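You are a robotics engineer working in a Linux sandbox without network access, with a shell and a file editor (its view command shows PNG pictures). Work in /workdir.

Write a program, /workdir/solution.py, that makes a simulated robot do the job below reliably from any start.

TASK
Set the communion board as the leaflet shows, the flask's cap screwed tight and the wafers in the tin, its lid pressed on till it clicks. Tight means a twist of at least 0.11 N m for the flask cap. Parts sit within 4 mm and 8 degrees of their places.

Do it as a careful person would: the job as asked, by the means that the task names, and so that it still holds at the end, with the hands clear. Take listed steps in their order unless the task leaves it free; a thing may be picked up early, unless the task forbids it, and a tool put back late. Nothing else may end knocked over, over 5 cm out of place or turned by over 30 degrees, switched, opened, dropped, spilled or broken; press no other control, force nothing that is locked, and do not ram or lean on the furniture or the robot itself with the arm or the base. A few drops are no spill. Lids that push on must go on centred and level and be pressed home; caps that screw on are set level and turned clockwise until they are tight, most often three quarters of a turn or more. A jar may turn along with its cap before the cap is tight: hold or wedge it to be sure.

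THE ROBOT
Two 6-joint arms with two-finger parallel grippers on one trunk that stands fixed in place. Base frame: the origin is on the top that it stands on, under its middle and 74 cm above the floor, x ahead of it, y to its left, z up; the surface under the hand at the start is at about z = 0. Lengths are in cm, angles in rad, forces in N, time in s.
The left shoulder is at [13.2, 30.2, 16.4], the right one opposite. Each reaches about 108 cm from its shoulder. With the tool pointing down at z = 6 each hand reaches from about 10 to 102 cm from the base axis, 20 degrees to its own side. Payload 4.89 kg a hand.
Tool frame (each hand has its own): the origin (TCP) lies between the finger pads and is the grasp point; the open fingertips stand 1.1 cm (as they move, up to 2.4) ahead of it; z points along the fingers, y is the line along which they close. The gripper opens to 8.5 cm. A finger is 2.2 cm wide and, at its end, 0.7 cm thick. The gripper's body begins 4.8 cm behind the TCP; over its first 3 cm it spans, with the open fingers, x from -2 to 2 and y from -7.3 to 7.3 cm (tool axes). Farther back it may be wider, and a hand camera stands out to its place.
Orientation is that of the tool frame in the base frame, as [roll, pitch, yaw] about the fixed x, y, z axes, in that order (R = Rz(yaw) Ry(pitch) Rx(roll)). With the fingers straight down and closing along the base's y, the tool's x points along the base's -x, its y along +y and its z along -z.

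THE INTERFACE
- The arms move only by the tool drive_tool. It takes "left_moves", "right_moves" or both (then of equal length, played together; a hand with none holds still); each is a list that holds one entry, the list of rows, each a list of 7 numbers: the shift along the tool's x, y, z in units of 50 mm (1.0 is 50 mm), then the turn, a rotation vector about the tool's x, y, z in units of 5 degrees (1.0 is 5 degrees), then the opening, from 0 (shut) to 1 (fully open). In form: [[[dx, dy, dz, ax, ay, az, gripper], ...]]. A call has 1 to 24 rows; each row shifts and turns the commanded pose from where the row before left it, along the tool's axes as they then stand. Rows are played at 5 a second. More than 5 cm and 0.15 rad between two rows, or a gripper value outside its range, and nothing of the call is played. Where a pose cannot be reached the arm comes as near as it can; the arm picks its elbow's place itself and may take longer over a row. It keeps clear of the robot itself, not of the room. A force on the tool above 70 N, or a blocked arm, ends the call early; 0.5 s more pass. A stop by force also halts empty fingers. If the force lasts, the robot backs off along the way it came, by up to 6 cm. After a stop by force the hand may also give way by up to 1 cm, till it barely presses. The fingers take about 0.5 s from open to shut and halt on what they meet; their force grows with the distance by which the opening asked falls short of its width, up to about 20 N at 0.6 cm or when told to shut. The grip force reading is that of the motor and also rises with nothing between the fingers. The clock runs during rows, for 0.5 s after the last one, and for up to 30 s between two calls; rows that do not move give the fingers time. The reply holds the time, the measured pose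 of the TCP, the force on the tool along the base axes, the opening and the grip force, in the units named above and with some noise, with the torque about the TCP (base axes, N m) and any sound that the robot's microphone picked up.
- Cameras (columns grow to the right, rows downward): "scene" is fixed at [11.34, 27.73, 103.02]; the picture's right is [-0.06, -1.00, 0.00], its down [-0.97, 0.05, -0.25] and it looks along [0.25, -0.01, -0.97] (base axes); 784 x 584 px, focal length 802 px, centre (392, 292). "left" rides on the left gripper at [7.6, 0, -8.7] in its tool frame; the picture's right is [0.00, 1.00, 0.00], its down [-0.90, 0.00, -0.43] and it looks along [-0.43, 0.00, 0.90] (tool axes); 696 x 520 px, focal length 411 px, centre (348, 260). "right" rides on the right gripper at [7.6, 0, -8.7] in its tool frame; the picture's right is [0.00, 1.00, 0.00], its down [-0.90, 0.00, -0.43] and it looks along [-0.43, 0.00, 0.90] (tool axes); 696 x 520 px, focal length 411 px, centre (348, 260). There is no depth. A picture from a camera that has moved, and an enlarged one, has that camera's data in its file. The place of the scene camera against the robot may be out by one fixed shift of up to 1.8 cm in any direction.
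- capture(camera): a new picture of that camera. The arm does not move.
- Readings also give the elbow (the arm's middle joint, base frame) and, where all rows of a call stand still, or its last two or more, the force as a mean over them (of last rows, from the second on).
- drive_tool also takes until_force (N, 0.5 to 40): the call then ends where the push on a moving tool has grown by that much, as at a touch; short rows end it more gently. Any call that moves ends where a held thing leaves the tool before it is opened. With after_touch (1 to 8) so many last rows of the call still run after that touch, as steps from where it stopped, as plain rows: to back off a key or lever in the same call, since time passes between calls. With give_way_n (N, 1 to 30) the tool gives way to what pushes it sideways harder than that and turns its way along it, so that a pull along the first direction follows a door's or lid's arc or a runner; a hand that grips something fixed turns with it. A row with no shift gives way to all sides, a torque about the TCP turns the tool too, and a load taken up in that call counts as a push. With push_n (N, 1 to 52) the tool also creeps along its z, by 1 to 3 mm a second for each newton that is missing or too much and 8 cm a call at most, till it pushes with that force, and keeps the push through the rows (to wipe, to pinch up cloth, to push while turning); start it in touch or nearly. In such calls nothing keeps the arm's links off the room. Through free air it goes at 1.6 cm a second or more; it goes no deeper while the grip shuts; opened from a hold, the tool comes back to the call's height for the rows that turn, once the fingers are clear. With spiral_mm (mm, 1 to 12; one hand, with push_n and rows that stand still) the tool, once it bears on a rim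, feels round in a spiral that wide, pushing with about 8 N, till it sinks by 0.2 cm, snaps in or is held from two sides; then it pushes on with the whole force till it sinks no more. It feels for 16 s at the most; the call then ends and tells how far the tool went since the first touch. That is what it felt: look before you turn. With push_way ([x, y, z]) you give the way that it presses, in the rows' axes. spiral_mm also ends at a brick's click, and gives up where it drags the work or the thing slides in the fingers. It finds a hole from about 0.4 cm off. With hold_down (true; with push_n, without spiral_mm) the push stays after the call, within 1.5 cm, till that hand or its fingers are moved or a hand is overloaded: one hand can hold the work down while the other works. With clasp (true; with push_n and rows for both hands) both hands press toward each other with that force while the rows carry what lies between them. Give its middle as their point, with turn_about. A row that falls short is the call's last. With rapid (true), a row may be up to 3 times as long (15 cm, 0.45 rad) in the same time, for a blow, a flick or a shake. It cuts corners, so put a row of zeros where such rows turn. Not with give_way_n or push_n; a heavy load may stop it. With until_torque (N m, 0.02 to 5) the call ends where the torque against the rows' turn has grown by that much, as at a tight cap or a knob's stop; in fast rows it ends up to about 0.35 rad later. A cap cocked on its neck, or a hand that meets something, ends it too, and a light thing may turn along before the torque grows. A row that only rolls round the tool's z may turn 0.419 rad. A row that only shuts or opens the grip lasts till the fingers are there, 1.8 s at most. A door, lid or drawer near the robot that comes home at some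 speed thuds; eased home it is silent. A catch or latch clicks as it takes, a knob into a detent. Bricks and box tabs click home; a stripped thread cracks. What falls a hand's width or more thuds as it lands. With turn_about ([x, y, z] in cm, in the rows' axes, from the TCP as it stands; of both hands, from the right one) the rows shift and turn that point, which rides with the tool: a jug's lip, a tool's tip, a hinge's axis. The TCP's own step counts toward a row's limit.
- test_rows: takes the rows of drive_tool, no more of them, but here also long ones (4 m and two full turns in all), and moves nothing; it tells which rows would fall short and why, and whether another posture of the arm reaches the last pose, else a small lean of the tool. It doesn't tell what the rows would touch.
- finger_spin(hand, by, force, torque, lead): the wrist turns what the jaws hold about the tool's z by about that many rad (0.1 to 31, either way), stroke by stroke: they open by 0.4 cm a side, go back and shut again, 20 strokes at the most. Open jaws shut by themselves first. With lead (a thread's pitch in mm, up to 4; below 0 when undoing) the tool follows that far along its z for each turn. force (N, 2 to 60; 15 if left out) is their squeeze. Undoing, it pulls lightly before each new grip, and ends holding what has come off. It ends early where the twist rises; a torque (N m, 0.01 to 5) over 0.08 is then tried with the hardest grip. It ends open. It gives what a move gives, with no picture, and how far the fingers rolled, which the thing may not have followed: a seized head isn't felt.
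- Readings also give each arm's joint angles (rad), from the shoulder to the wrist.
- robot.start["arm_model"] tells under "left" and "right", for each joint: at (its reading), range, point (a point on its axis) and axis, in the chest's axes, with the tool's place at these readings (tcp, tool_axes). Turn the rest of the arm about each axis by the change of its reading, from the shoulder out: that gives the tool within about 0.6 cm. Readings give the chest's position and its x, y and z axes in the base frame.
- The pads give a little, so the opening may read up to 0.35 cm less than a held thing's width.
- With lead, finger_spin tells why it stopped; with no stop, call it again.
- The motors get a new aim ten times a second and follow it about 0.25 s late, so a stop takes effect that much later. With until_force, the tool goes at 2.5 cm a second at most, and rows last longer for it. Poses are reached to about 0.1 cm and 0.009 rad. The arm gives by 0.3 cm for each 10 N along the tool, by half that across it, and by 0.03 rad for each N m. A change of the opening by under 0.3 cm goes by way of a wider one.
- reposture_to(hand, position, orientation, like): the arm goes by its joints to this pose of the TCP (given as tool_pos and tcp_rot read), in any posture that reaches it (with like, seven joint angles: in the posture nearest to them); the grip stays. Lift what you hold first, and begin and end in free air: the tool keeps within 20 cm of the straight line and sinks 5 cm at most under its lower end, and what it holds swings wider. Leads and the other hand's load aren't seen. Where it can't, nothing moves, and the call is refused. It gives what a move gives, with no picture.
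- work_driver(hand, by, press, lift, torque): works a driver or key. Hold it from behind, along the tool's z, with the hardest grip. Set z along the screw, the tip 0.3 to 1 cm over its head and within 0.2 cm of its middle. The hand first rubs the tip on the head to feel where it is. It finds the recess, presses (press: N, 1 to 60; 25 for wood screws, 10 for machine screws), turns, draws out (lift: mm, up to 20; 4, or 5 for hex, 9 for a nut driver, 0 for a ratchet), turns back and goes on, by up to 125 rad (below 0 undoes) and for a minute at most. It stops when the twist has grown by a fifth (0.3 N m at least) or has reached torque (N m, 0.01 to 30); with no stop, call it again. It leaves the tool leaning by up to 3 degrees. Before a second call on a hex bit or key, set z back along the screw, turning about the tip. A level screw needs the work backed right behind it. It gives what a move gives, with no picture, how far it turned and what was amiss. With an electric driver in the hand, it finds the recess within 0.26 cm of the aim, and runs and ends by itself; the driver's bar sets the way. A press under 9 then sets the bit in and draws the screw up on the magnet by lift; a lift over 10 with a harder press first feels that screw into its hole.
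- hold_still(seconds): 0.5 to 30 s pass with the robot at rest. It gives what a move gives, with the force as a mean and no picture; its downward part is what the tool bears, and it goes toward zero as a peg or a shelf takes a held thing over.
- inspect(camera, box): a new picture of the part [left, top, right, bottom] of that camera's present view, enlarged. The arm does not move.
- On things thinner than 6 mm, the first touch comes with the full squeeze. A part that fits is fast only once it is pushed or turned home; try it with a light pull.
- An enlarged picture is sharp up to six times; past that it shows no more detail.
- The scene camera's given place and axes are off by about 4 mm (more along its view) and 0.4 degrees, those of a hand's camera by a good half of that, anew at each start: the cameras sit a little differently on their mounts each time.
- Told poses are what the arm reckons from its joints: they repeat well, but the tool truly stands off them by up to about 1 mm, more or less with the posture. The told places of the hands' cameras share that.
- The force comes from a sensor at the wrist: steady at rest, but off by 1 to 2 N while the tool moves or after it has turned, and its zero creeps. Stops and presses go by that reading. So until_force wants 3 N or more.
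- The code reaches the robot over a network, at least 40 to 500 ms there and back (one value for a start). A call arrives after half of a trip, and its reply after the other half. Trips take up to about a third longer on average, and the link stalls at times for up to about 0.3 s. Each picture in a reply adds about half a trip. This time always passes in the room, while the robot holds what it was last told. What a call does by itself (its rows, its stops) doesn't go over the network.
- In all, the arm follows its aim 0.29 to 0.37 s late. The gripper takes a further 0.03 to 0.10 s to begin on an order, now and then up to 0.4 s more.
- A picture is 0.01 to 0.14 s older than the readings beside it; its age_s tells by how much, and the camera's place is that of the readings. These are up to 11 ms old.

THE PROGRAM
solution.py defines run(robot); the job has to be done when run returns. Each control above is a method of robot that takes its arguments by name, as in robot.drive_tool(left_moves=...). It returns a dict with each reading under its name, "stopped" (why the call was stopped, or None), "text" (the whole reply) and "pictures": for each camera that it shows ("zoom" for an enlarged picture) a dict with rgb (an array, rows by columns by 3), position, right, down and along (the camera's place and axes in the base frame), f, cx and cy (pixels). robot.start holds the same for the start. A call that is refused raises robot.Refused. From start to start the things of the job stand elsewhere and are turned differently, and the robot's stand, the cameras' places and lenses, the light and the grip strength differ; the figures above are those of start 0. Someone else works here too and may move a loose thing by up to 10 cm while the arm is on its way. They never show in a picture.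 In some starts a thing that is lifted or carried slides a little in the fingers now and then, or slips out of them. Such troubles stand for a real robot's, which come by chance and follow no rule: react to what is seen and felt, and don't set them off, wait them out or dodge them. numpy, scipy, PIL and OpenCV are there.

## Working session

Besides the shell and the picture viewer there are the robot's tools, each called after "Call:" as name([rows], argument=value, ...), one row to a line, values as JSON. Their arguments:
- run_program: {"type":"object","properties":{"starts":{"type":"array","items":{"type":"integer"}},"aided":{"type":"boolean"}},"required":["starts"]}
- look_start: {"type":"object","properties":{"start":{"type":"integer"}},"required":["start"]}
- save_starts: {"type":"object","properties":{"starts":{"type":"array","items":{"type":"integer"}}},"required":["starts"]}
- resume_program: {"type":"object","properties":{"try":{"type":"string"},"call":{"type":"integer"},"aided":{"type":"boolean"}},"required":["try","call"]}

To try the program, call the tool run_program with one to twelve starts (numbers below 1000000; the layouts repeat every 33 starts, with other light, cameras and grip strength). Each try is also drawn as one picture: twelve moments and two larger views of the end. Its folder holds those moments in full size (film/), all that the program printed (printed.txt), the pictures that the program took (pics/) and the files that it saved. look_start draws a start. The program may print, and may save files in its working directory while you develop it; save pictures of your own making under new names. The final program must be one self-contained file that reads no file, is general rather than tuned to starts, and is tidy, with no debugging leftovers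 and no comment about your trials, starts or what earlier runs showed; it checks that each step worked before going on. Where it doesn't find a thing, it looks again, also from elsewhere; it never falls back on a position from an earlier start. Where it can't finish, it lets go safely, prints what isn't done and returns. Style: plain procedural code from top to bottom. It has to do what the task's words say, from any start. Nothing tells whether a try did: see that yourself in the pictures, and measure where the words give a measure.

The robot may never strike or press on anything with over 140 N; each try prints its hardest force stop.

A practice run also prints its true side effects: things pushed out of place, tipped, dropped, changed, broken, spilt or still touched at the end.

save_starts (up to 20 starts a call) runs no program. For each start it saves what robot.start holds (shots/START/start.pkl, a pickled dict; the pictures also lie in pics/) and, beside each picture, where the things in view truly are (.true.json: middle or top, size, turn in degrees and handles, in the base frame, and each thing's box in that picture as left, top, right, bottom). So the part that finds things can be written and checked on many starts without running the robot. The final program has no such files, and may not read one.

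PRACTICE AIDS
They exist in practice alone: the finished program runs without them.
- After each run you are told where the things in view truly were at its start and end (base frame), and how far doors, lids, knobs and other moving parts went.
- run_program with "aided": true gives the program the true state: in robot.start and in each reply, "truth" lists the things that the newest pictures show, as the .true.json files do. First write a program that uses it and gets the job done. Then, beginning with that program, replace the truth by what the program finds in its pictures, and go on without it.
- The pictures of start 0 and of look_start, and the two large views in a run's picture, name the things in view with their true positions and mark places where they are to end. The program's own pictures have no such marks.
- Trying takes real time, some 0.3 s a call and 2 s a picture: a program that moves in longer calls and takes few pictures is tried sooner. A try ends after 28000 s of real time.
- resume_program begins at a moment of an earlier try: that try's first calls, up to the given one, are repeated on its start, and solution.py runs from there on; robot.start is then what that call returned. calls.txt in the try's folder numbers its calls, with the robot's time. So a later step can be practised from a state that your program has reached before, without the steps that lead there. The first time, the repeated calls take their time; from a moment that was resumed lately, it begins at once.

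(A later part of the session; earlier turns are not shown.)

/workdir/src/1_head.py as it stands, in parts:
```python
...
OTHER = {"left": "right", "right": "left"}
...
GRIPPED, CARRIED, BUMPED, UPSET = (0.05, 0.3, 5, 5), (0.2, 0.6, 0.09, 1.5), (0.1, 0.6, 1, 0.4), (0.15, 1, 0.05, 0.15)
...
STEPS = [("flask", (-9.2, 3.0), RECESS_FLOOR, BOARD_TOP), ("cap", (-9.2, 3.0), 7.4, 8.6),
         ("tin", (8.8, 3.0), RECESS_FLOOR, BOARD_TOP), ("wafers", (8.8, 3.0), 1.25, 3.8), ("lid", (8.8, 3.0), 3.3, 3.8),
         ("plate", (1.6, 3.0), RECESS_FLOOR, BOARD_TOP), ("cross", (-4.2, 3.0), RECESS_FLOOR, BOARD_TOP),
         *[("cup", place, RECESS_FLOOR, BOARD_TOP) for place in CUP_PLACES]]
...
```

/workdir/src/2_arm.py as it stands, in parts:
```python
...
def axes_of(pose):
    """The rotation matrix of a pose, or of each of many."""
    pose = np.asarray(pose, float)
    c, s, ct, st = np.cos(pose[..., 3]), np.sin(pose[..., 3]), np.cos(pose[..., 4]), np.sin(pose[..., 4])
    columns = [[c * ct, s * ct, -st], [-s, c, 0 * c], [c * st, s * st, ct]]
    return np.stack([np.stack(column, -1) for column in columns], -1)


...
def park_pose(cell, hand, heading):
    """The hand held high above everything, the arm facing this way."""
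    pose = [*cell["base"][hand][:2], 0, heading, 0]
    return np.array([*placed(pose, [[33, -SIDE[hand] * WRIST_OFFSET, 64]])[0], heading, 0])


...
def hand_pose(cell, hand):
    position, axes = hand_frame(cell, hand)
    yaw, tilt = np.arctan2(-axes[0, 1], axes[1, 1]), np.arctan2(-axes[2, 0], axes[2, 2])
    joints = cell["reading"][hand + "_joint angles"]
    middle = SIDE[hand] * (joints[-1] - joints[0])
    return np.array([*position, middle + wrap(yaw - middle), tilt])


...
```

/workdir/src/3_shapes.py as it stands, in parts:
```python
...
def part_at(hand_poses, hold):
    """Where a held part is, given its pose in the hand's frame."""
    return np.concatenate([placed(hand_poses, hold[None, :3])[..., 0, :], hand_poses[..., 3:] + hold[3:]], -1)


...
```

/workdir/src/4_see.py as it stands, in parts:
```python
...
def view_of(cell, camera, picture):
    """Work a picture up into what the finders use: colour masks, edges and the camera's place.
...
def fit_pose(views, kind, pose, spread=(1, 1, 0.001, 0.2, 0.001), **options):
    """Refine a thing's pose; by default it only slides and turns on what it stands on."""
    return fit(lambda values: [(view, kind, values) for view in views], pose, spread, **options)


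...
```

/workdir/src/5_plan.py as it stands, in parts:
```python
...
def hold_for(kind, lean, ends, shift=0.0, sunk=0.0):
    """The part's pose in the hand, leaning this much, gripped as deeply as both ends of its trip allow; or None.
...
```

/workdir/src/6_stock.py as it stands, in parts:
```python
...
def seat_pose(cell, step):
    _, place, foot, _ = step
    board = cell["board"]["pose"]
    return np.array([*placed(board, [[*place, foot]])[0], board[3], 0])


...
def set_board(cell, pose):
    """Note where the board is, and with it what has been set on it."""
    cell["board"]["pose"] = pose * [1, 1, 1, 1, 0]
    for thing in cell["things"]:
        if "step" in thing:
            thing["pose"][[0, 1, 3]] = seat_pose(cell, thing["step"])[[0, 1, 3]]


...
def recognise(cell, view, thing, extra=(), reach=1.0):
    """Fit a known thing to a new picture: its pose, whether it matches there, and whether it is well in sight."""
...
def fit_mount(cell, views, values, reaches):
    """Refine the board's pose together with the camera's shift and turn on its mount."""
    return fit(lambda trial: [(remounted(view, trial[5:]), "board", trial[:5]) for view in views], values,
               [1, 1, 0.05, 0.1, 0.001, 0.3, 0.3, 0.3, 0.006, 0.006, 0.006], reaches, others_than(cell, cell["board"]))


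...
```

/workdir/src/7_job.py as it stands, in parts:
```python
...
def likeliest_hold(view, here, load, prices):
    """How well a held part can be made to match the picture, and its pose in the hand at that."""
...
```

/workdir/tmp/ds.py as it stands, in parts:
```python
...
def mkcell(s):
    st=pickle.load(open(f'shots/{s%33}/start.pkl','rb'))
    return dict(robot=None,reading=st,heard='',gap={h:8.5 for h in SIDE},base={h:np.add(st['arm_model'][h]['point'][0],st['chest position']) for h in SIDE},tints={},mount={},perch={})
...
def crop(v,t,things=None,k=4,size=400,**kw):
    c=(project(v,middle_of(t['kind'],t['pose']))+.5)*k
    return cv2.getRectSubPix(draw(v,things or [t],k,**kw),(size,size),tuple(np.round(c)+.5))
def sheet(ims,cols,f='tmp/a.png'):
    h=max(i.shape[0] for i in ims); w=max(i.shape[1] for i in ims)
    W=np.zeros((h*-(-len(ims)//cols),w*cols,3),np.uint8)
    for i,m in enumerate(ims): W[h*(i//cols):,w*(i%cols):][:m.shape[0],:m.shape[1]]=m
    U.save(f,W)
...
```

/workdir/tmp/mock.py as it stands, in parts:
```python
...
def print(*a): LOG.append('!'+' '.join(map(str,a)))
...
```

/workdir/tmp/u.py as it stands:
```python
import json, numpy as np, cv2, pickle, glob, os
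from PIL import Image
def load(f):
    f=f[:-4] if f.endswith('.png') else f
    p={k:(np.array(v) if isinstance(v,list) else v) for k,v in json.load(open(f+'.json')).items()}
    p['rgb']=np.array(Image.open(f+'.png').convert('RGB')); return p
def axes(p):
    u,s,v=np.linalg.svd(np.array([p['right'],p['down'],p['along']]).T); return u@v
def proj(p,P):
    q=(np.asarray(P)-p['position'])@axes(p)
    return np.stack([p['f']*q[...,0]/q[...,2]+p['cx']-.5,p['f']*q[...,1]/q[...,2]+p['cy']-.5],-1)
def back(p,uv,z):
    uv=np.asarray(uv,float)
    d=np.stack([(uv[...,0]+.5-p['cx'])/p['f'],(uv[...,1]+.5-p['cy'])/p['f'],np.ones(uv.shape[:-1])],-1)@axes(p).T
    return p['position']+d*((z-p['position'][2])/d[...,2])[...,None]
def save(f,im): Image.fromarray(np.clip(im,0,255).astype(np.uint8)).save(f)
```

View /workdir/tmp/ends.png

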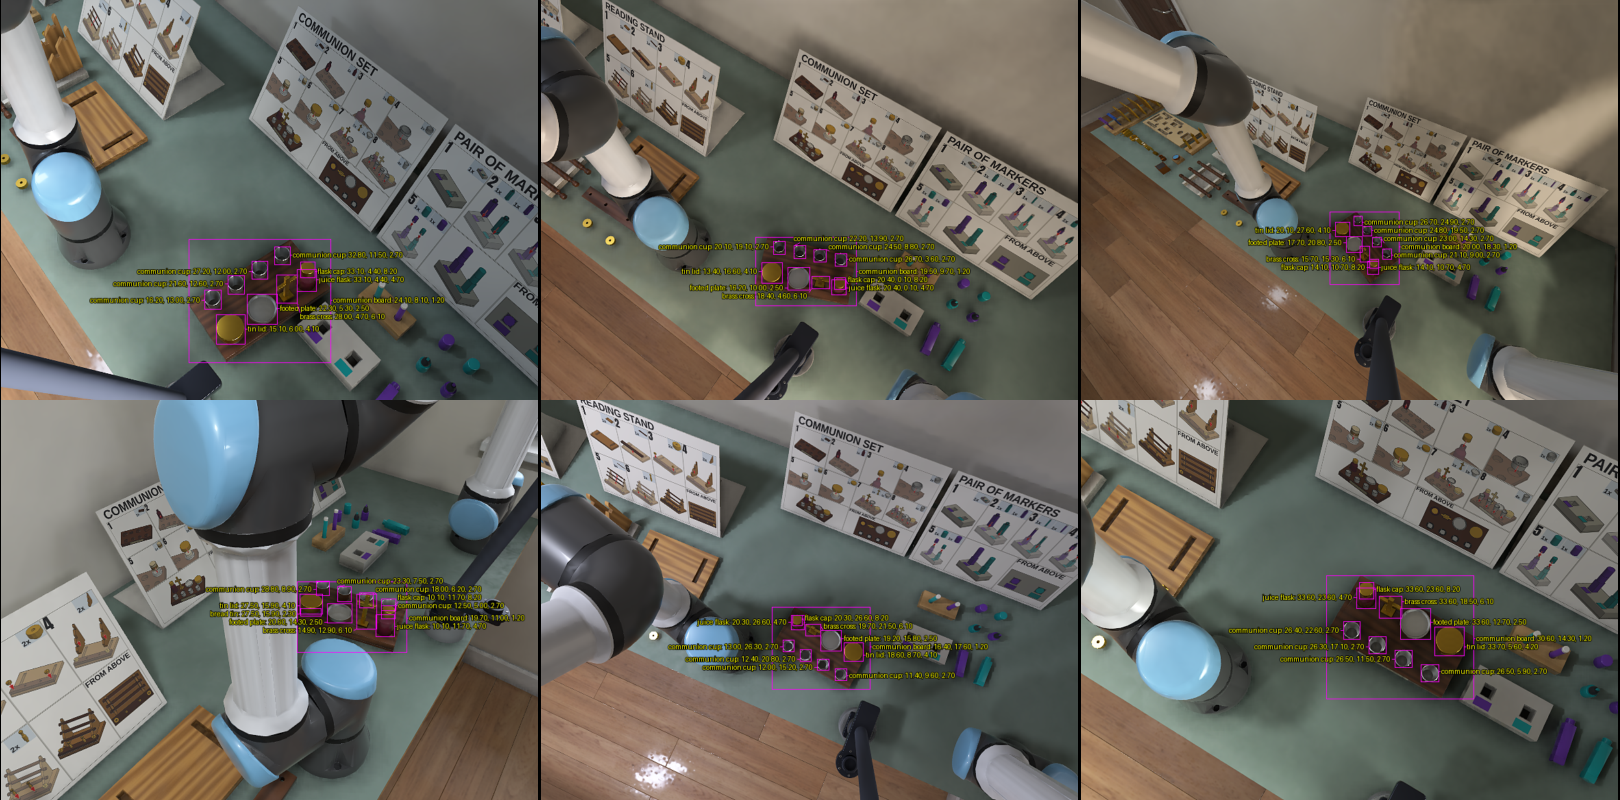

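Call:
run_program(starts=[2097,2098,2099,2100,2101,2102,2103,2104,2105,2106,2107,2108])

```text
start 2097: the program ran to its end; ended at 835 s after 533 calls; force stops 0; side effects: none; picture: runs/050_start2097/film.png
truly, at the start (base frame, cm): communion board middle [26.2, 13.6, 1.2], turned 83.0 degrees; communion cup middle [40.9, 42.0, 1.9], turned -5.0 degrees; communion cup middle [47.9, 29.7, 1.9], turned 20.0 degrees; communion cup middle [41.6, 14.0, 1.9], turned -159.0 degrees; communion cup middle [38.1, 0.2, 1.9], turned -25.0 degrees; juice flask middle [37.2, 51.4, 3.9], turned 53.0 degrees; bread tin middle [25.9, 42.2, 1.5], turned -74.0 degrees; wafer pack middle [48.4, 7.5, 1.7], turned 90.0 degrees; footed plate middle [30.0, 33.8, 1.7], turned -93.0 degrees; brass cross middle [14.7, 25.2, 5.3], turned -94.0 degrees; flask cap middle [20.5, 34.8, 0.8], turned -159.0 degrees; tin lid middle [45.7, 51.6, 0.9], turned -27.0 degrees; ink cartridge middle [41.5, -7.2, 5.0], turned -90.0 degrees; communion leaflet middle [61.9, 25.5, 13.3], turned -90.0 degrees; ink cartridge middle [41.5, -12.8, 5.0], turned -90.0 degrees; cartridge block middle [41.5, -10.0, 1.4], turned -90.0 degrees
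truly, at the end (base frame, cm): communion board middle [26.2, 13.6, 1.2], turned 83.0 degrees; communion cup middle [29.4, 4.9, 2.7], turned -27.0 degrees; communion cup middle [30.6, 15.9, 2.7], turned 74.0 degrees; communion cup middle [30.0, 10.4, 2.7], turned 141.0 degrees; communion cup middle [31.3, 21.4, 2.7], turned -48.0 degrees; juice flask middle [22.1, 4.9, 4.7], turned -11.0 degrees; bread tin middle [24.2, 22.7, 2.3], turned 98.0 degrees; footed plate middle [23.4, 15.5, 2.5], turned -131.0 degrees; brass cross middle [22.7, 9.8, 6.1], turned -97.0 degrees; flask cap middle [22.1, 4.9, 8.2], turned 130.0 degrees; tin lid middle [24.3, 22.7, 4.2], turned 86.0 degrees
Setback: the cup slipped out of the fingers.
The board is set.

start 2098: the program ran to its end; ended at 753 s after 456 calls; force stops 0; side effects: none; picture: runs/050_start2098/film.png
truly, at the start (base frame, cm): communion board middle [24.9, 10.1, 1.2], turned 153.0 degrees; communion cup middle [48.3, 43.6, 1.9], turned -151.0 degrees; communion cup middle [45.4, 12.2, 1.9], turned -132.0 degrees; communion cup middle [43.0, -5.1, 1.9], turned 162.0 degrees; communion cup middle [47.2, 18.2, 1.9], turned 161.0 degrees; juice flask middle [30.3, 29.2, 3.9], turned -27.0 degrees; bread tin middle [31.4, 36.8, 1.5], turned 52.0 degrees; wafer pack middle [23.8, 39.6, 1.7], turned -178.0 degrees; footed plate middle [40.3, 35.7, 1.7], turned 80.0 degrees; brass cross middle [43.3, 25.2, 5.3], turned 90.0 degrees; flask cap middle [41.3, 48.0, 0.8], turned 59.0 degrees; tin lid middle [13.1, 27.9, 0.9], turned 166.0 degrees; communion leaflet middle [61.9, 20.5, 13.3], turned -90.0 degrees; ink cartridge middle [41.5, -12.2, 5.0], turned -90.0 degrees; ink cartridge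 middle [41.5, -17.8, 5.0], turned -90.0 degrees; cartridge block middle [41.5, -15.0, 1.4], turned -90.0 degrees
truly, at the end (base frame, cm): communion board middle [25.0, 10.1, 1.2], turned 153.0 degrees; communion cup middle [19.5, 17.6, 2.7], turned -25.0 degrees; communion cup middle [34.3, 9.9, 2.7], turned -130.0 degrees; communion cup middle [24.4, 15.1, 2.7], turned -164.0 degrees; communion cup middle [29.3, 12.5, 2.7], turned 165.0 degrees; juice flask middle [31.7, 3.2, 4.7], turned -100.0 degrees; footed plate middle [22.2, 8.1, 2.5], turned 98.0 degrees; brass cross middle [27.3, 5.5, 6.1], turned -27.0 degrees; flask cap middle [31.7, 3.2, 8.2], turned -9.0 degrees; tin lid middle [15.7, 11.5, 4.2], turned -114.0 degrees
Setback: the tin did not show where last seen.
The board is set.

start 2099: the program ran to its end; ended at 813 s after 458 calls; force stops 0; side effects: none; picture: runs/050_start2099/film.png
truly, at the start (base frame, cm): communion board middle [30.0, 14.5, 1.2], turned -90.0 degrees; communion cup middle [40.7, 4.7, 1.9], turned -31.0 degrees; communion cup middle [16.2, 17.0, 1.9], turned -162.0 degrees; communion cup middle [48.5, 6.7, 1.9], turned -58.0 degrees; communion cup middle [41.5, 12.8, 1.9], turned 139.0 degrees; juice flask middle [14.2, 25.5, 3.9], turned 55.0 degrees; bread tin middle [48.0, 22.9, 1.5], turned -92.0 degrees; wafer pack middle [44.7, 35.7, 1.7], turned 71.0 degrees; footed plate middle [36.4, 48.4, 1.7], turned -169.0 degrees; brass cross middle [47.4, 0.6, 5.3], turned -180.0 degrees; flask cap middle [41.0, 19.5, 0.8], turned 50.0 degrees; tin lid middle [19.1, 38.9, 0.9], turned -144.0 degrees; marker leaflet middle [61.9, -18.0, 13.3], turned -90.0 degrees; communion leaflet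 middle [61.9, 25.5, 13.3], turned -90.0 degrees; ink cartridge middle [41.5, -7.2, 5.0], turned -90.0 degrees; ink cartridge middle [41.5, -12.8, 5.0], turned -90.0 degrees
truly, at the end (base frame, cm): communion board middle [30.0, 14.5, 1.2], turned -90.0 degrees; communion cup middle [25.9, 17.4, 2.7], turned 28.0 degrees; communion cup middle [25.8, 22.9, 2.7], turned 140.0 degrees; communion cup middle [25.8, 6.2, 2.7], turned -117.0 degrees; communion cup middle [25.9, 11.8, 2.7], turned 153.0 degrees; juice flask middle [33.0, 23.8, 4.7], turned 8.0 degrees; bread tin middle [33.0, 5.8, 2.3], turned -122.0 degrees; footed plate middle [33.0, 12.9, 2.5], turned -19.0 degrees; brass cross middle [33.0, 18.7, 6.1], turned -90.0 degrees; flask cap middle [33.0, 23.8, 8.2], turned -56.0 degrees; tin lid middle [33.0, 5.8, 4.1], turned 4.0 degrees
Setback: the tin did not show where last seen.
The board is set.

start 2100: the program ran to its end; ended at 2382 s after 1241 calls; force stops 0; side effects: none; picture: runs/050_start2100/film.png
truly, at the start (base frame, cm): communion board middle [26.3, 16.8, 1.2], turned -96.0 degrees; communion cup middle [31.3, 50.6, 1.9], turned -31.0 degrees; communion cup middle [46.9, 2.8, 1.9], turned -68.0 degrees; communion cup middle [39.0, 6.0, 1.9], turned -83.0 degrees; communion cup middle [39.7, 18.8, 1.9], turned 43.0 degrees; juice flask middle [26.4, 40.3, 3.9], turned 85.0 degrees; bread tin middle [37.9, 51.8, 1.5], turned -87.0 degrees; wafer pack middle [44.1, 26.6, 1.7], turned 177.0 degrees; footed plate middle [42.7, 43.7, 1.7], turned -158.0 degrees; brass cross middle [18.7, 38.2, 5.3], turned -174.0 degrees; flask cap middle [47.2, 35.4, 0.8], turned 23.0 degrees; tin lid middle [33.4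, 37.8, 0.9], turned -103.0 degrees; ink cartridge middle [41.5, -7.2, 5.0], turned -90.0 degrees; communion leaflet middle [61.9, 25.5, 13.3], turned -90.0 degrees; ink cartridge middle [41.5, -12.8, 5.0], turned -90.0 degrees; oak plinth middle [21.5, 69.0, 2.2], turned -90.0 degrees
truly, at the end (base frame, cm): communion board middle [26.0, 16.8, 1.2], turned -96.0 degrees; communion cup middle [21.5, 14.5, 2.7], turned 134.0 degrees; communion cup middle [42.9, 12.3, 1.4], turned -75.0 degrees; communion cup middle [22.7, 25.6, 2.7], turned 77.0 degrees; communion cup middle [21.0, 8.9, 2.7], turned -156.0 degrees; juice flask middle [29.9, 25.7, 4.7], turned 167.0 degrees; bread tin middle [28.1, 7.8, 2.3], turned 168.0 degrees; footed plate middle [28.8, 14.9, 2.5], turned 151.0 degrees; brass cross middle [29.4, 20.7, 6.1], turned -96.0 degrees; flask cap middle [22.0, 20.0, 2.8], turned -82.0 degrees; tin lid middle [28.2, 7.8, 4.2], turned -165.0 degrees
Setback: the cap slipped out of the fingers.
Setback: the cap did not show where last seen.
Setback: the cap lies the other way up.
Setback: the cap did not show in place.
Setback: the cap did not show where last seen.
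Setback: the cap did not show where last seen.
Setback: the cap did not show where last seen.
Setback: the cross did not show in place.
Setback: the cup did not show where last seen.
Setback: the cup did not go into place.
Setback: the cup did not show in place.
Setback: the cup did not go into place.
Setback: the cup did not go into place.
Setback: the cup did not show where last seen.
Setback: the cup did not show where last seen.
Setback: the cup did not show where last seen.
Not done: cap, cup.

start 2101: the program ran to its end; ended at 670 s after 426 calls; force stops 0; side effects: none; picture: runs/050_start2101/film.png
truly, at the start (base frame, cm): communion board middle [31.5, 15.0, 1.2], turned -89.0 degrees; communion cup middle [37.0, -0.9, 1.9], turned -177.0 degrees; communion cup middle [44.9, 13.0, 1.9], turned 172.0 degrees; communion cup middle [48.5, 29.6, 1.9], turned -6.0 degrees; communion cup middle [44.7, 7.3, 1.9], turned 53.0 degrees; juice flask middle [44.5, 22.0, 3.9], turned -85.0 degrees; wafer pack middle [36.8, 48.3, 1.7], turned -134.0 degrees; footed plate middle [40.8, 36.6, 1.7], turned 6.0 degrees; brass cross middle [20.4, 39.1, 5.3], turned -113.0 degrees; flask cap middle [16.9, 18.1, 0.8], turned -38.0 degrees; tin lid middle [30.1, 33.4, 0.9], turned -73.0 degrees; ink cartridge middle [41.5, -7.2, 5.0], turned -90.0 degrees; ink cartridge middle [41.5, -12.8, 5.0], turned -90.0 degrees; cartridge block middle [41.5, -10.0, 1.4], turned -90.0 degrees; filling stand middle [29.0, -9.0, 1.9], turned -90.0 degrees; oak plinth middle [21.5, 69.0, 2.2], turned -90.0 degrees
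truly, at the end (base frame, cm): communion board middle [31.5, 15.0, 1.2], turned -89.0 degrees; communion cup middle [27.5, 6.6, 2.7], turned 167.0 degrees; communion cup middle [27.2, 17.7, 2.7], turned 99.0 degrees; communion cup middle [27.4, 12.2, 2.7], turned -123.0 degrees; communion cup middle [27.1, 23.3, 2.7], turned 143.0 degrees; juice flask middle [34.3, 24.3, 4.7], turned 123.0 degrees; bread tin middle [34.7, 6.2, 2.3], turned -99.0 degrees; footed plate middle [34.5, 13.5, 2.5], turned -39.0 degrees; brass cross middle [34.4, 19.3, 6.1], turned -89.0 degrees; flask cap middle [34.3, 24.3, 8.2], turned -30.0 degrees; tin lid middle [34.7, 6.2, 4.1], turned -85.0 degrees
The board is set.

start 2102: the program ran to its end; ended at 762 s after 486 calls; force stops 0; side effects: none; picture: runs/050_start2102/film.png
truly, at the start (base frame, cm): communion board middle [30.2, 15.0, 1.2], turned -87.0 degrees; communion cup middle [41.6, 24.4, 1.9], turned 172.0 degrees; communion cup middle [42.8, -0.6, 1.9], turned -80.0 degrees; communion cup middle [7.3, 19.8, 1.9], turned -171.0 degrees; communion cup middle [43.5, 5.8, 1.9], turned 108.0 degrees; juice flask middle [22.3, 35.1, 1.8], turned -141.0 degrees; bread tin middle [29.0, 33.6, 1.5], turned -38.0 degrees; wafer pack middle [47.0, 12.5, 1.7], turned -143.0 degrees; footed plate middle [35.3, 51.6, 1.7], turned -23.0 degrees; brass cross middle [41.6, 18.8, 5.3], turned -41.0 degrees; flask cap middle [42.6, 32.6, 0.8], turned 92.0 degrees; tin lid middle [23.0, 47.3, 0.9], turned -89.0 degrees; ink cartridge middle [41.5, -7.2, 5.0], turned -90.0 degrees; bible stand leaflet middle [45.4, 81.0, 13.3], turned -90.0 degrees; ink cartridge middle [41.5, -12.8, 5.0], turned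 -90.0 degrees; communion leaflet middle [61.9, 25.5, 13.3], turned -90.0 degrees
truly, at the end (base frame, cm): communion board middle [30.2, 15.0, 1.2], turned -87.0 degrees; communion cup middle [25.6, 23.2, 2.7], turned 176.0 degrees; communion cup middle [26.1, 12.0, 2.7], turned -91.0 degrees; communion cup middle [26.5, 6.4, 2.7], turned 178.0 degrees; communion cup middle [25.8, 17.5, 2.7], turned 51.0 degrees; juice flask middle [32.8, 24.4, 4.7], turned -2.0 degrees; bread tin middle [33.7, 6.5, 2.3], turned -65.0 degrees; footed plate middle [33.2, 13.7, 2.5], turned -21.0 degrees; brass cross middle [33.0, 19.4, 6.1], turned 93.0 degrees; flask cap middle [32.8, 24.4, 8.2], turned 164.0 degrees; tin lid middle [33.7, 6.5, 4.1], turned -131.0 degrees
The board is set.

start 2103: the program ran to its end; ended at 819 s after 480 calls; force stops 0; side effects: none; picture: runs/050_start2103/film.png
truly, at the start (base frame, cm): communion board middle [32.6, 14.7, 1.2], turned -87.0 degrees; communion cup middle [48.1, -2.2, 1.9], turned -170.0 degrees; communion cup middle [46.0, 16.4, 1.9], turned -55.0 degrees; communion cup middle [45.7, 4.2, 1.9], turned 33.0 degrees; communion cup middle [47.5, 23.9, 1.9], turned 93.0 degrees; juice flask middle [36.0, 33.4, 3.9], turned 67.0 degrees; bread tin middle [18.1, 33.6, 1.5], turned 99.0 degrees; footed plate middle [42.9, 51.6, 1.7], turned -120.0 degrees; brass cross middle [45.5, 29.8, 5.3], turned -125.0 degrees; flask cap middle [18.2, 20.8, 0.8], turned -25.0 degrees; tin lid middle [33.2, 49.2, 0.9], turned 152.0 degrees; notched side middle [24.1, 88.0, 7.6], turned -90.0 degrees; bible stand leaflet middle [45.4, 81.0, 13.3], turned -90.0 degrees; notched side middle [24.1, 94.0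, 7.6], turned -90.0 degrees; oak plinth middle [21.5, 69.0, 2.2], turned -90.0 degrees; parts block middle [24.0, 94.5, 0.9], turned -90.0 degrees
truly, at the end (base frame, cm): communion board middle [32.6, 14.8, 1.2], turned -87.0 degrees; communion cup middle [28.7, 6.2, 2.7], turned 142.0 degrees; communion cup middle [28.0, 22.9, 2.7], turned -40.0 degrees; communion cup middle [28.2, 17.4, 2.7], turned 112.0 degrees; communion cup middle [28.6, 11.8, 2.7], turned -40.0 degrees; juice flask middle [35.2, 24.2, 4.7], turned -110.0 degrees; bread tin middle [36.0, 6.2, 2.3], turned -107.0 degrees; footed plate middle [35.7, 13.3, 2.5], turned 156.0 degrees; brass cross middle [35.4, 19.1, 6.1], turned -87.0 degrees; flask cap middle [35.2, 24.2, 8.2], turned -159.0 degrees; tin lid middle [36.0, 6.2, 4.1], turned 29.0 degrees
Setback: the lid slipped out of the fingers.
Setback: the plate slipped out of the fingers.
The board is set.

start 2104: the program ran to its end; ended at 888 s after 499 calls; force stops 0; side effects: none; picture: runs/050_start2104/film.png
truly, at the start (base frame, cm): communion board middle [31.8, 11.7, 1.2], turned -88.0 degrees; communion cup middle [47.5, 21.8, 1.9], turned -18.0 degrees; communion cup middle [45.3, -1.9, 1.9], turned 54.0 degrees; communion cup middle [19.0, 0.4, 1.9], turned -13.0 degrees; communion cup middle [48.7, -12.2, 1.9], turned -7.0 degrees; juice flask middle [51.9, 46.1, 3.9], turned 160.0 degrees; bread tin middle [27.9, 31.1, 1.5], turned -49.0 degrees; wafer pack middle [37.5, 33.9, 1.7], turned 40.0 degrees; footed plate middle [30.6, 46.4, 1.7], turned -22.0 degrees; brass cross middle [44.7, 10.9, 5.3], turned 131.0 degrees; flask cap middle [43.9, 3.8, 0.8], turned -2.0 degrees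; tin lid middle [12.0, 25.0, 0.9], turned -8.0 degrees; ink cartridge middle [41.5, -12.2, 5.0], turned -90.0 degrees; marker leaflet middle [61.9, -23.0, 13.3], turned -90.0 degrees; communion leaflet middle [61.9, 20.5, 13.3], turned -90.0 degrees; ink cartridge middle [41.5, -17.8, 5.0], turned -90.0 degrees
truly, at the end (base frame, cm): communion board middle [31.9, 11.7, 1.2], turned -88.0 degrees; communion cup middle [27.8, 8.8, 2.7], turned -137.0 degrees; communion cup middle [27.5, 14.3, 2.7], turned 86.0 degrees; communion cup middle [27.4, 19.9, 2.7], turned 64.0 degrees; communion cup middle [28.0, 3.2, 2.7], turned -109.0 degrees; juice flask middle [34.6, 21.0, 4.7], turned -74.0 degrees; bread tin middle [35.1, 3.1, 2.3], turned -34.0 degrees; footed plate middle [34.9, 10.1, 2.5], turned -94.0 degrees; brass cross middle [34.8, 16.0, 6.1], turned -88.0 degrees; flask cap middle [34.6, 21.0, 8.2], turned -108.0 degrees; tin lid middle [35.1, 3.1, 4.1], turned 24.0 degrees
The board is set.

start 2105: the program ran to its end; ended at 724 s after 433 calls; force stops 0; side effects: none; picture: runs/050_start2105/film.png
truly, at the start (base frame, cm): communion board middle [17.9, 13.2, 1.2], turned 1.0 degrees; communion cup middle [47.3, 12.3, 1.9], turned 76.0 degrees; communion cup middle [40.0, 15.2, 1.9], turned 130.0 degrees; communion cup middle [32.6, 25.6, 1.9], turned 62.0 degrees; communion cup middle [40.5, 23.4, 1.9], turned -31.0 degrees; juice flask middle [42.0, 5.4, 3.9], turned -55.0 degrees; bread tin middle [40.8, 35.8, 1.5], turned 151.0 degrees; wafer pack middle [28.7, 38.1, 1.7], turned 115.0 degrees; footed plate middle [21.9, 29.3, 1.7], turned 21.0 degrees; brass cross middle [34.0, 33.7, 5.3], turned -85.0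 degrees; flask cap middle [36.4, 43.8, 0.8], turned 25.0 degrees; tin lid middle [19.2, 40.4, 0.9], turned -51.0 degrees; ink cartridge middle [41.5, -7.2, 5.0], turned -90.0 degrees; ink cartridge middle [41.5, -12.8, 5.0], turned -90.0 degrees; cartridge block middle [41.5, -10.0, 1.4], turned -90.0 degrees; filling stand middle [29.0, -9.0, 1.9], turned -90.0 degrees
truly, at the end (base frame, cm): communion board middle [18.0, 13.2, 1.2], turned 1.0 degrees; communion cup middle [26.4, 9.2, 2.7], turned 61.0 degrees; communion cup middle [15.3, 9.0, 2.7], turned 57.0 degrees; communion cup middle [9.7, 8.9, 2.7], turned -85.0 degrees; communion cup middle [20.8, 9.1, 2.7], turned 30.0 degrees; juice flask middle [8.8, 16.0, 4.7], turned 128.0 degrees; bread tin middle [26.7, 16.4, 2.3], turned -59.0 degrees; footed plate middle [19.5, 16.3, 2.5], turned 81.0 degrees; brass cross middle [13.7, 16.1, 6.1], turned -179.0 degrees; flask cap middle [8.8, 16.0, 8.2], turned 75.0 degrees; tin lid middle [26.7, 16.4, 4.1], turned 9.0 degrees
The board is set.

start 2106: the program ran to its end; ended at 757 s after 469 calls; force stops 0; side effects: none; picture: runs/050_start2106/film.png
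truly, at the start (base frame, cm): communion board middle [30.0, 14.5, 1.2], turned -90.0 degrees; communion cup middle [17.5, 31.9, 1.9], turned 57.0 degrees; communion cup middle [46.6, 10.4, 1.9], turned 132.0 degrees; communion cup middle [47.9, -3.0, 1.9], turned 49.0 degrees; communion cup middle [42.0, 1.4, 1.9], turned 26.0 degrees; juice flask middle [40.9, 28.5, 3.9], turned -178.0 degrees; bread tin middle [27.8, 41.4, 1.5], turned 82.0 degrees; wafer pack middle [17.7, 22.2, 1.7], turned 127.0 degrees; footed plate middle [42.2, 49.0, 1.7], turned -16.0 degrees; brass cross middle [48.0, 24.4, 5.3], turned 134.0 degrees; flask cap middle [28.1, 49.2, 0.8], turned 51.0 degrees; tin lid middle [39.8, 35.9, 0.9], turned -141.0 degrees; bible stand leaflet middle [45.4, 81.0, 13.3], turned -90.0 degrees; ink cartridge middle [41.5, -7.2, 5.0], turned -90.0 degrees; notched side middle [24.1, 88.0, 7.6], turned -90.0 degrees; ink cartridge middle [41.5, -12.8, 5.0], turned -90.0 degrees
truly, at the end (base frame, cm): communion board middle [30.0, 14.5, 1.2], turned -90.0 degrees; communion cup middle [25.8, 6.2, 2.7], turned -109.0 degrees; communion cup middle [25.8, 22.8, 2.7], turned 132.0 degrees; communion cup middle [25.8, 11.8, 2.7], turned -86.0 degrees; communion cup middle [25.8, 17.4, 2.7], turned -20.0 degrees; juice flask middle [33.0, 23.8, 4.7], turned 88.0 degrees; bread tin middle [33.0, 5.8, 2.3], turned 69.0 degrees; footed plate middle [33.0, 12.9, 2.5], turned -168.0 degrees; brass cross middle [33.0, 18.7, 6.1], turned -90.0 degrees; flask cap middle [33.0, 23.8, 8.2], turned -156.0 degrees; tin lid middle [33.0, 5.8, 4.1], turned -156.0 degrees
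Setback: the plate did not show where last seen.
The board is set.

start 2107: the program ran to its end; ended at 906 s after 552 calls; force stops 0; side effects: none; picture: runs/050_start2107/film.png
truly, at the start (base frame, cm): communion board middle [24.7, 8.2, 1.2], turned 176.0 degrees; communion cup middle [46.8, 51.7, 1.9], turned -27.0 degrees; communion cup middle [26.1, 26.7, 1.9], turned 104.0 degrees; communion cup middle [42.5, 7.3, 1.9], turned 18.0 degrees; communion cup middle [35.6, 20.9, 1.9], turned 34.0 degrees; juice flask middle [34.1, 27.2, 3.9], turned -60.0 degrees; bread tin middle [18.7, 23.7, 1.5], turned -51.0 degrees; wafer pack middle [41.2, 34.5, 1.7], turned 177.0 degrees; footed plate middle [36.5, 42.4, 1.7], turned -66.0 degrees; brass cross middle [45.1, 17.2, 5.3], turned 16.0 degrees; flask cap middle [35.5, 54.1, 0.8], turned -110.0 degrees; tin lid middle [17.3, 34.5, 0.9], turned 126.0 degrees; marker leaflet middle [61.9, -18.0, 13.3], turned -90.0 degrees; ink cartridge middle [41.5, -7.2, 5.0], turned -90.0 degrees; ink cartridge middle [41.5, -12.8, 5.0], turned -90.0 degrees; cartridge block middle [41.5, -10.0, 1.4], turned -90.0 degrees
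truly, at the end (base frame, cm): communion board middle [24.7, 8.2, 1.2], turned 176.0 degrees; communion cup middle [16.6, 13.0, 2.7], turned 167.0 degrees; communion cup middle [27.7, 12.1, 2.7], turned 41.0 degrees; communion cup middle [22.2, 12.6, 2.7], turned 140.0 degrees; communion cup middle [33.3, 11.7, 2.7], turned -60.0 degrees; juice flask middle [33.7, 4.5, 4.7], turned 175.0 degrees; footed plate middle [22.9, 5.3, 2.5], turned -84.0 degrees; brass cross middle [28.7, 4.9, 6.1], turned -4.0 degrees; flask cap middle [33.7, 4.5, 8.2], turned 160.0 degrees; tin lid middle [15.7, 5.8, 4.1], turned -163.0 degrees
Setback: the cap does not come tight.
The board is set.

start 2108: the program ran to its end; ended at 741 s after 434 calls; force stops 0; side effects: none; picture: runs/050_start2108/film.png
truly, at the start (base frame, cm): communion board middle [22.3, 11.3, 1.2], turned -84.0 degrees; communion cup middle [34.1, 18.9, 1.9], turned 152.0 degrees; communion cup middle [41.9, -6.0, 1.9], turned -170.0 degrees; communion cup middle [41.7, 21.5, 1.9], turned 132.0 degrees; juice flask middle [43.4, 0.5, 3.9], turned 77.0 degrees; bread tin middle [6.8, 25.0, 1.5], turned 164.0 degrees; wafer pack middle [24.7, 35.0, 1.7], turned 96.0 degrees; footed plate middle [38.9, 47.8, 1.7], turned 68.0 degrees; brass cross middle [28.9, 28.8, 5.3], turned 157.0 degrees; flask cap middle [35.9, 26.3, 0.8], turned -134.0 degrees; tin lid middle [38.4, 34.7, 0.9], turned 131.0 degrees; bible stand leaflet middle [40.4, 76.0, 13.3], turned -90.0 degrees; ink cartridge middle [36.5, -12.2, 5.0], turned -90.0 degrees; ink cartridge middle [36.5, -17.8, 5.0], turned -90.0 degrees; communion leaflet middle [56.9, 20.5, 13.3], turned -90.0 degrees; cartridge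 block middle [36.5, -15.0, 1.4], turned -90.0 degrees
truly, at the end (base frame, cm): communion board middle [22.4, 11.3, 1.2], turned -84.0 degrees; communion cup middle [19.1, 2.4, 2.7], turned 42.0 degrees; communion cup middle [17.3, 19.1, 2.7], turned 84.0 degrees; communion cup middle [18.4, 8.1, 2.7], turned 45.0 degrees; communion cup middle [17.8, 13.5, 2.7], turned -175.0 degrees; juice flask middle [24.4, 20.8, 4.7], turned -39.0 degrees; bread tin middle [26.3, 2.8, 2.3], turned 32.0 degrees; footed plate middle [25.5, 10.1, 2.5], turned 51.0 degrees; brass cross middle [24.9, 15.8, 6.1], turned -84.0 degrees; flask cap middle [24.4, 20.8, 8.2], turned 10.0 degrees; tin lid middle [26.3, 2.8, 4.1], turned 76.0 degrees
Setback: the tin did not show where last seen.
The board is set.
```

```bash
cd /workdir && ls runs/050_start2100/pics/*.png | sed 's/.*\///' | sort -n | head -70 | tr '\n' ' '; python3 - <<'E'
from PIL import Image, ImageDraw
import glob
fs=sorted(glob.glob('/workdir/runs/050_start2100/pics/*.png'),key=lambda f:int(f.split('/')[-1].split('_')[0]))
fs=fs[17:59]
W=Image.new('RGB',(232*7,174*6))
for i,f in enumerate(fs):
    m=Image.open(f).convert('RGB').resize((232,174)); ImageDraw.Draw(m).text((2,2),f.split('/')[-1][:-4],fill=(255,255,0)); W.paste(m,(232*(i%7),174*(i//7)))
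W.save('/workdir/tmp/a.png')
E
```

```text
000_left.png 000_right.png 000_scene.png 007_right.png 010_right.png 014_right.png 017_right.png 021_right.png 024_right.png 029_right.png 033_right.png 038_right.png 042_right.png 050_right.png 060_right.png 066_right.png 071_right.png 077_right.png 084_right.png 093_right.png 105_right.png 108_right.png 112_right.png 121_right.png 129_right.png 133_right.png 150_left.png 155_left.png 159_left.png 163_left.png 168_left.png 171_left.png 174_left.png 178_left.png 186_left.png 197_left.png 201_left.png 214_left.png 223_left.png 234_left.png 238_left.png 247_left.png 255_left.png 262_left.png 266_left.png 273_left.png 277_left.png 281_left.png 285_left.png 289_left.png 292_left.png 296_left.png 301_left.png 308_right.png 312_right.png 318_right.png 327_right.png 334_right.png 338_right.png 353_left.png 360_left.png 364_left.png 368_left.png 373_left.png 380_right.png 383_right.png 386_right.png 396_right.png 399_right.png 407_left.png 
```

View /workdir/tmp/a.png

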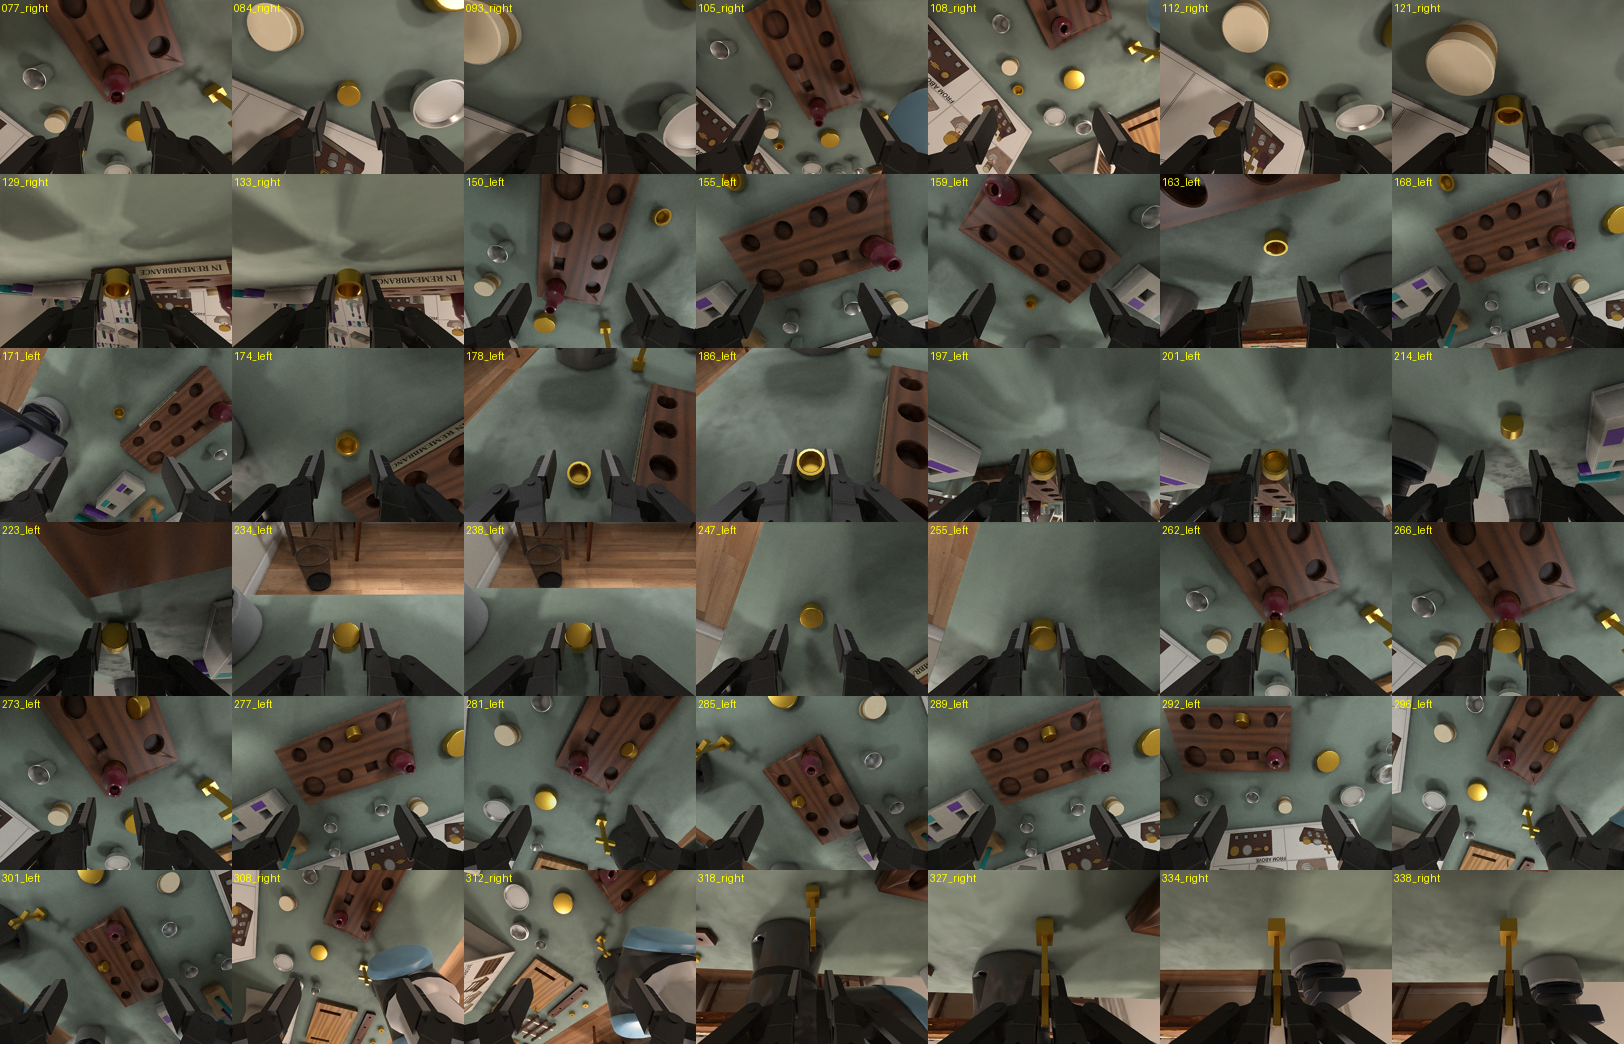

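```bash
cd /workdir && python3 - <<'E'
from PIL import Image, ImageDraw
import json
d='/workdir/runs/050_start2100/pics/'
fs=['093_right','255_left','262_left','266_left']
W=Image.new('RGB',(400*4,480))
for i,f in enumerate(fs):
    m=Image.open(d+f+'.png').convert('RGB').crop((248,200,448,440)).resize((400,480),Image.BICUBIC).point(lambda v:int(255*(v/255)**.7)); ImageDraw.Draw(m).text((2,2),f,fill=(255,255,0)); W.paste(m,(400*i,0))
    print(f,{k:v for k,v in json.load(open(d+f+'.json')).items() if k in('position','time_s','t','time')})
W.save('/workdir/tmp/a.png')
E
cat runs/050_start2100/pics/266_left.json | head -c 600; echo; grep -n capture runs/050_start2100/calls.txt | sed -n '39,45p'; sed -n '234,252p' runs/050_start2100/calls.txt | tr '\n' ';'
```

```text
093_right {'position': [40.53, 31.84, 11.44]}
255_left {'position': [-1.7, 22.67, 11.56]}
262_left {'position': [25.9, 19.74, 22.72]}
266_left {'position': [25.87, 19.44, 21.23]}
{"position": [25.87, 19.44, 21.23], "right": [-0.8097, 0.5868, 0.0037], "down": [0.5325, 0.7321, 0.4248], "along": [0.2465, 0.3459, -0.9053], "f": 411.4, "cx": 348.0, "cy": 260.0, "age_s": 0.029}
213:213 350.2 s capture
221:221 359.4 s capture
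227:227 368.3 s capture
231:231 373.1 s capture
238:238 383.1 s capture
241:241 388.2 s capture
245:245 396.4 s capture
234 377.4 s drive_tool;235 379.5 s drive_tool;236 381.1 s drive_tool;237 383.0 s drive_tool;238 383.1 s capture;239 383.6 s test_rows;240 388.1 s drive_tool;241 388.2 s capture;242 389.0 s test_rows;243 394.6 s drive_tool;244 396.2 s drive_tool;245 396.4 s capture;246 397.2 s test_rows;247 402.8 s drive_tool;248 407.6 s drive_tool;249 407.8 s capture;250 408.7 s test_rows;251 413.7 s drive_tool;252 413.9 s capture;
```

View /workdir/tmp/a.png

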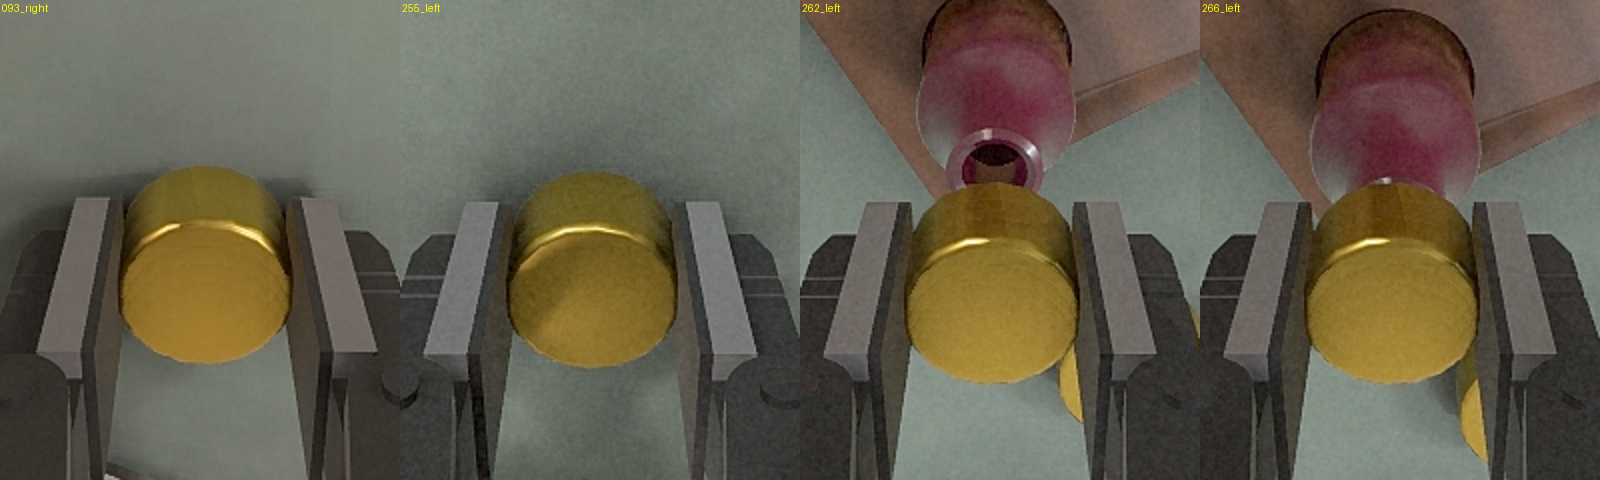

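```bash
cd /workdir && sed -n '221,238p' runs/050_start2100/calls.txt | tr '\n' ';'; cat > tmp/q.py <<'E'
exec(open('tmp/ds.py').read())
d='runs/050_start2100/pics/'
cell=mkcell(2100); cell['reading']=dict(cell['reading']); cell.update(things=[],load={},views=[])
def vw(n,gap):
    hand=n.split('_')[1]; p=json.load(open(d+n+'.json')); p={k:np.array(v) for k,v in p.items()}; p['rgb']=U.load(d+n+'.png')['rgb']
    C=np.array([p['right'],p['down'],p['along']]).T
    st=mkcell(2100)['reading']; p0=st['pictures'][hand]; R0=Rotation.from_euler('xyz',st[hand+'_tcp_rot']).as_matrix()
    M=R0.T@np.array([p0['right'],p0['down'],p0['along']]).T; off=R0.T@(np.array(p0['position'])-st[hand+'_tool_pos'])
    R=Rotation.from_matrix(C@M.T); r=cell['reading']
    r[hand+'_tcp_rot']=R.as_euler('xyz'); r[hand+'_tool_pos']=p['position']-R.apply(off); r[hand+'_finger_gap']=gap
    o=OTHER[hand]; pk=park_pose(cell,o,0.0 if o=='right' else 2.8); r[o+'_tool_pos']=pk[:3]
    v=view_of(cell,hand,p); v['rgb']=p['rgb']; v['here']=hand_pose(cell,hand); return v
board={'kind':'board','pose':np.array([26.3,16.8,0,np.radians(-96),0])}; cell['board']=board
fl={'kind':'flask','pose':seat_pose(cell,STEPS[0]),'step':STEPS[0]}; cell['things']=[board,fl]
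V=[vw(n,8.5) for n in('150_left','155_left','159_left')]
val=fit_mount(cell,V,[*board['pose'],0,0,0,0,0,0],(16,12,8,6,4,2.5,1.5,1.5,1.5)); print(val); cell['mount']['left']=val[5:]; set_board(cell,val[:5])
load={'kind':'cap','hold':hold_for('cap',0.0,[(0,0.3)])}; print('nominal',load['hold']); ims=[]
for n,pr in(('255_left',GRIPPED),('262_left',CARRIED),('266_left',CARRIED)):
    v=vw(n,2.6); s,h=likeliest_hold(v,v['here'],load,pr); load['hold']=h; P=part_at(v['here'],h)
    print(n,round(s,2),h,'part',P,'seat',seat_pose(cell,STEPS[1]))
    f=fit_pose([v],'cap',P,(.3,.3,.3,.001,.1),reaches=(4,2.5,1.5,1.5)); print('   fit',(f-v['here'])[:3]@axes_of(v['here']),f[4]-v['here'][4])
    if n>'26': print('   board',recognise(cell,v,board,[dict(kind='cap',pose=P)]))
    t=dict(kind='cap',pose=P); ims.append(crop(v,t,[t,fl],k=3,size=500,mask=False))
sheet(ims,3)
E
python3 tmp/q.py
```

```text
221 359.4 s capture;222 360.9 s drive_tool;223 361.1 s test_rows;224 361.3 s test_rows;225 366.9 s drive_tool;226 368.1 s drive_tool;227 368.3 s capture;228 370.5 s drive_tool;229 371.7 s drive_tool;230 372.9 s drive_tool;231 373.1 s capture;232 374.9 s drive_tool;233 376.2 s drive_tool;234 377.4 s drive_tool;235 379.5 s drive_tool;236 381.1 s drive_tool;237 383.0 s drive_tool;238 383.1 s capture;[26.443 16.963  0.    -1.672 -0.     0.112 -0.109 -0.026 -0.001  0.001  0.   ]
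nominal [ 0.     0.    -2.687  0.     0.   ]
255_left 0.78 [ 0.2   -0.05  -2.686  0.     0.   ] part [ 2.119 16.15   0.042 -1.048  0.006] seat [30.361 25.811  7.4   -1.672  0.   ]
   fit [ 0.283 -0.088 -2.813] 0.011086720613600918
262_left 0.71 [ 0.399 -0.05  -2.634  0.     0.   ] part [30.428 25.985 11.224  0.943  0.01 ] seat [30.361 25.811  7.4   -1.672  0.   ]
   fit [ 0.386 -0.068 -2.589] -0.013493120319205147
   board (array([26.433, 16.953,  0.003, -1.672, -0.   ]), np.True_, np.False_)
266_left 0.79 [ 0.399 -0.05  -2.634  0.     0.   ] part [30.353 25.753  9.755  0.943  0.007] seat [30.361 25.811  7.4   -1.672  0.   ]
   fit [ 0.404 -0.056 -2.603] -0.018180113072952718
   board (array([26.456, 16.943, -0.   , -1.672, -0.   ]), np.True_, np.False_)
```

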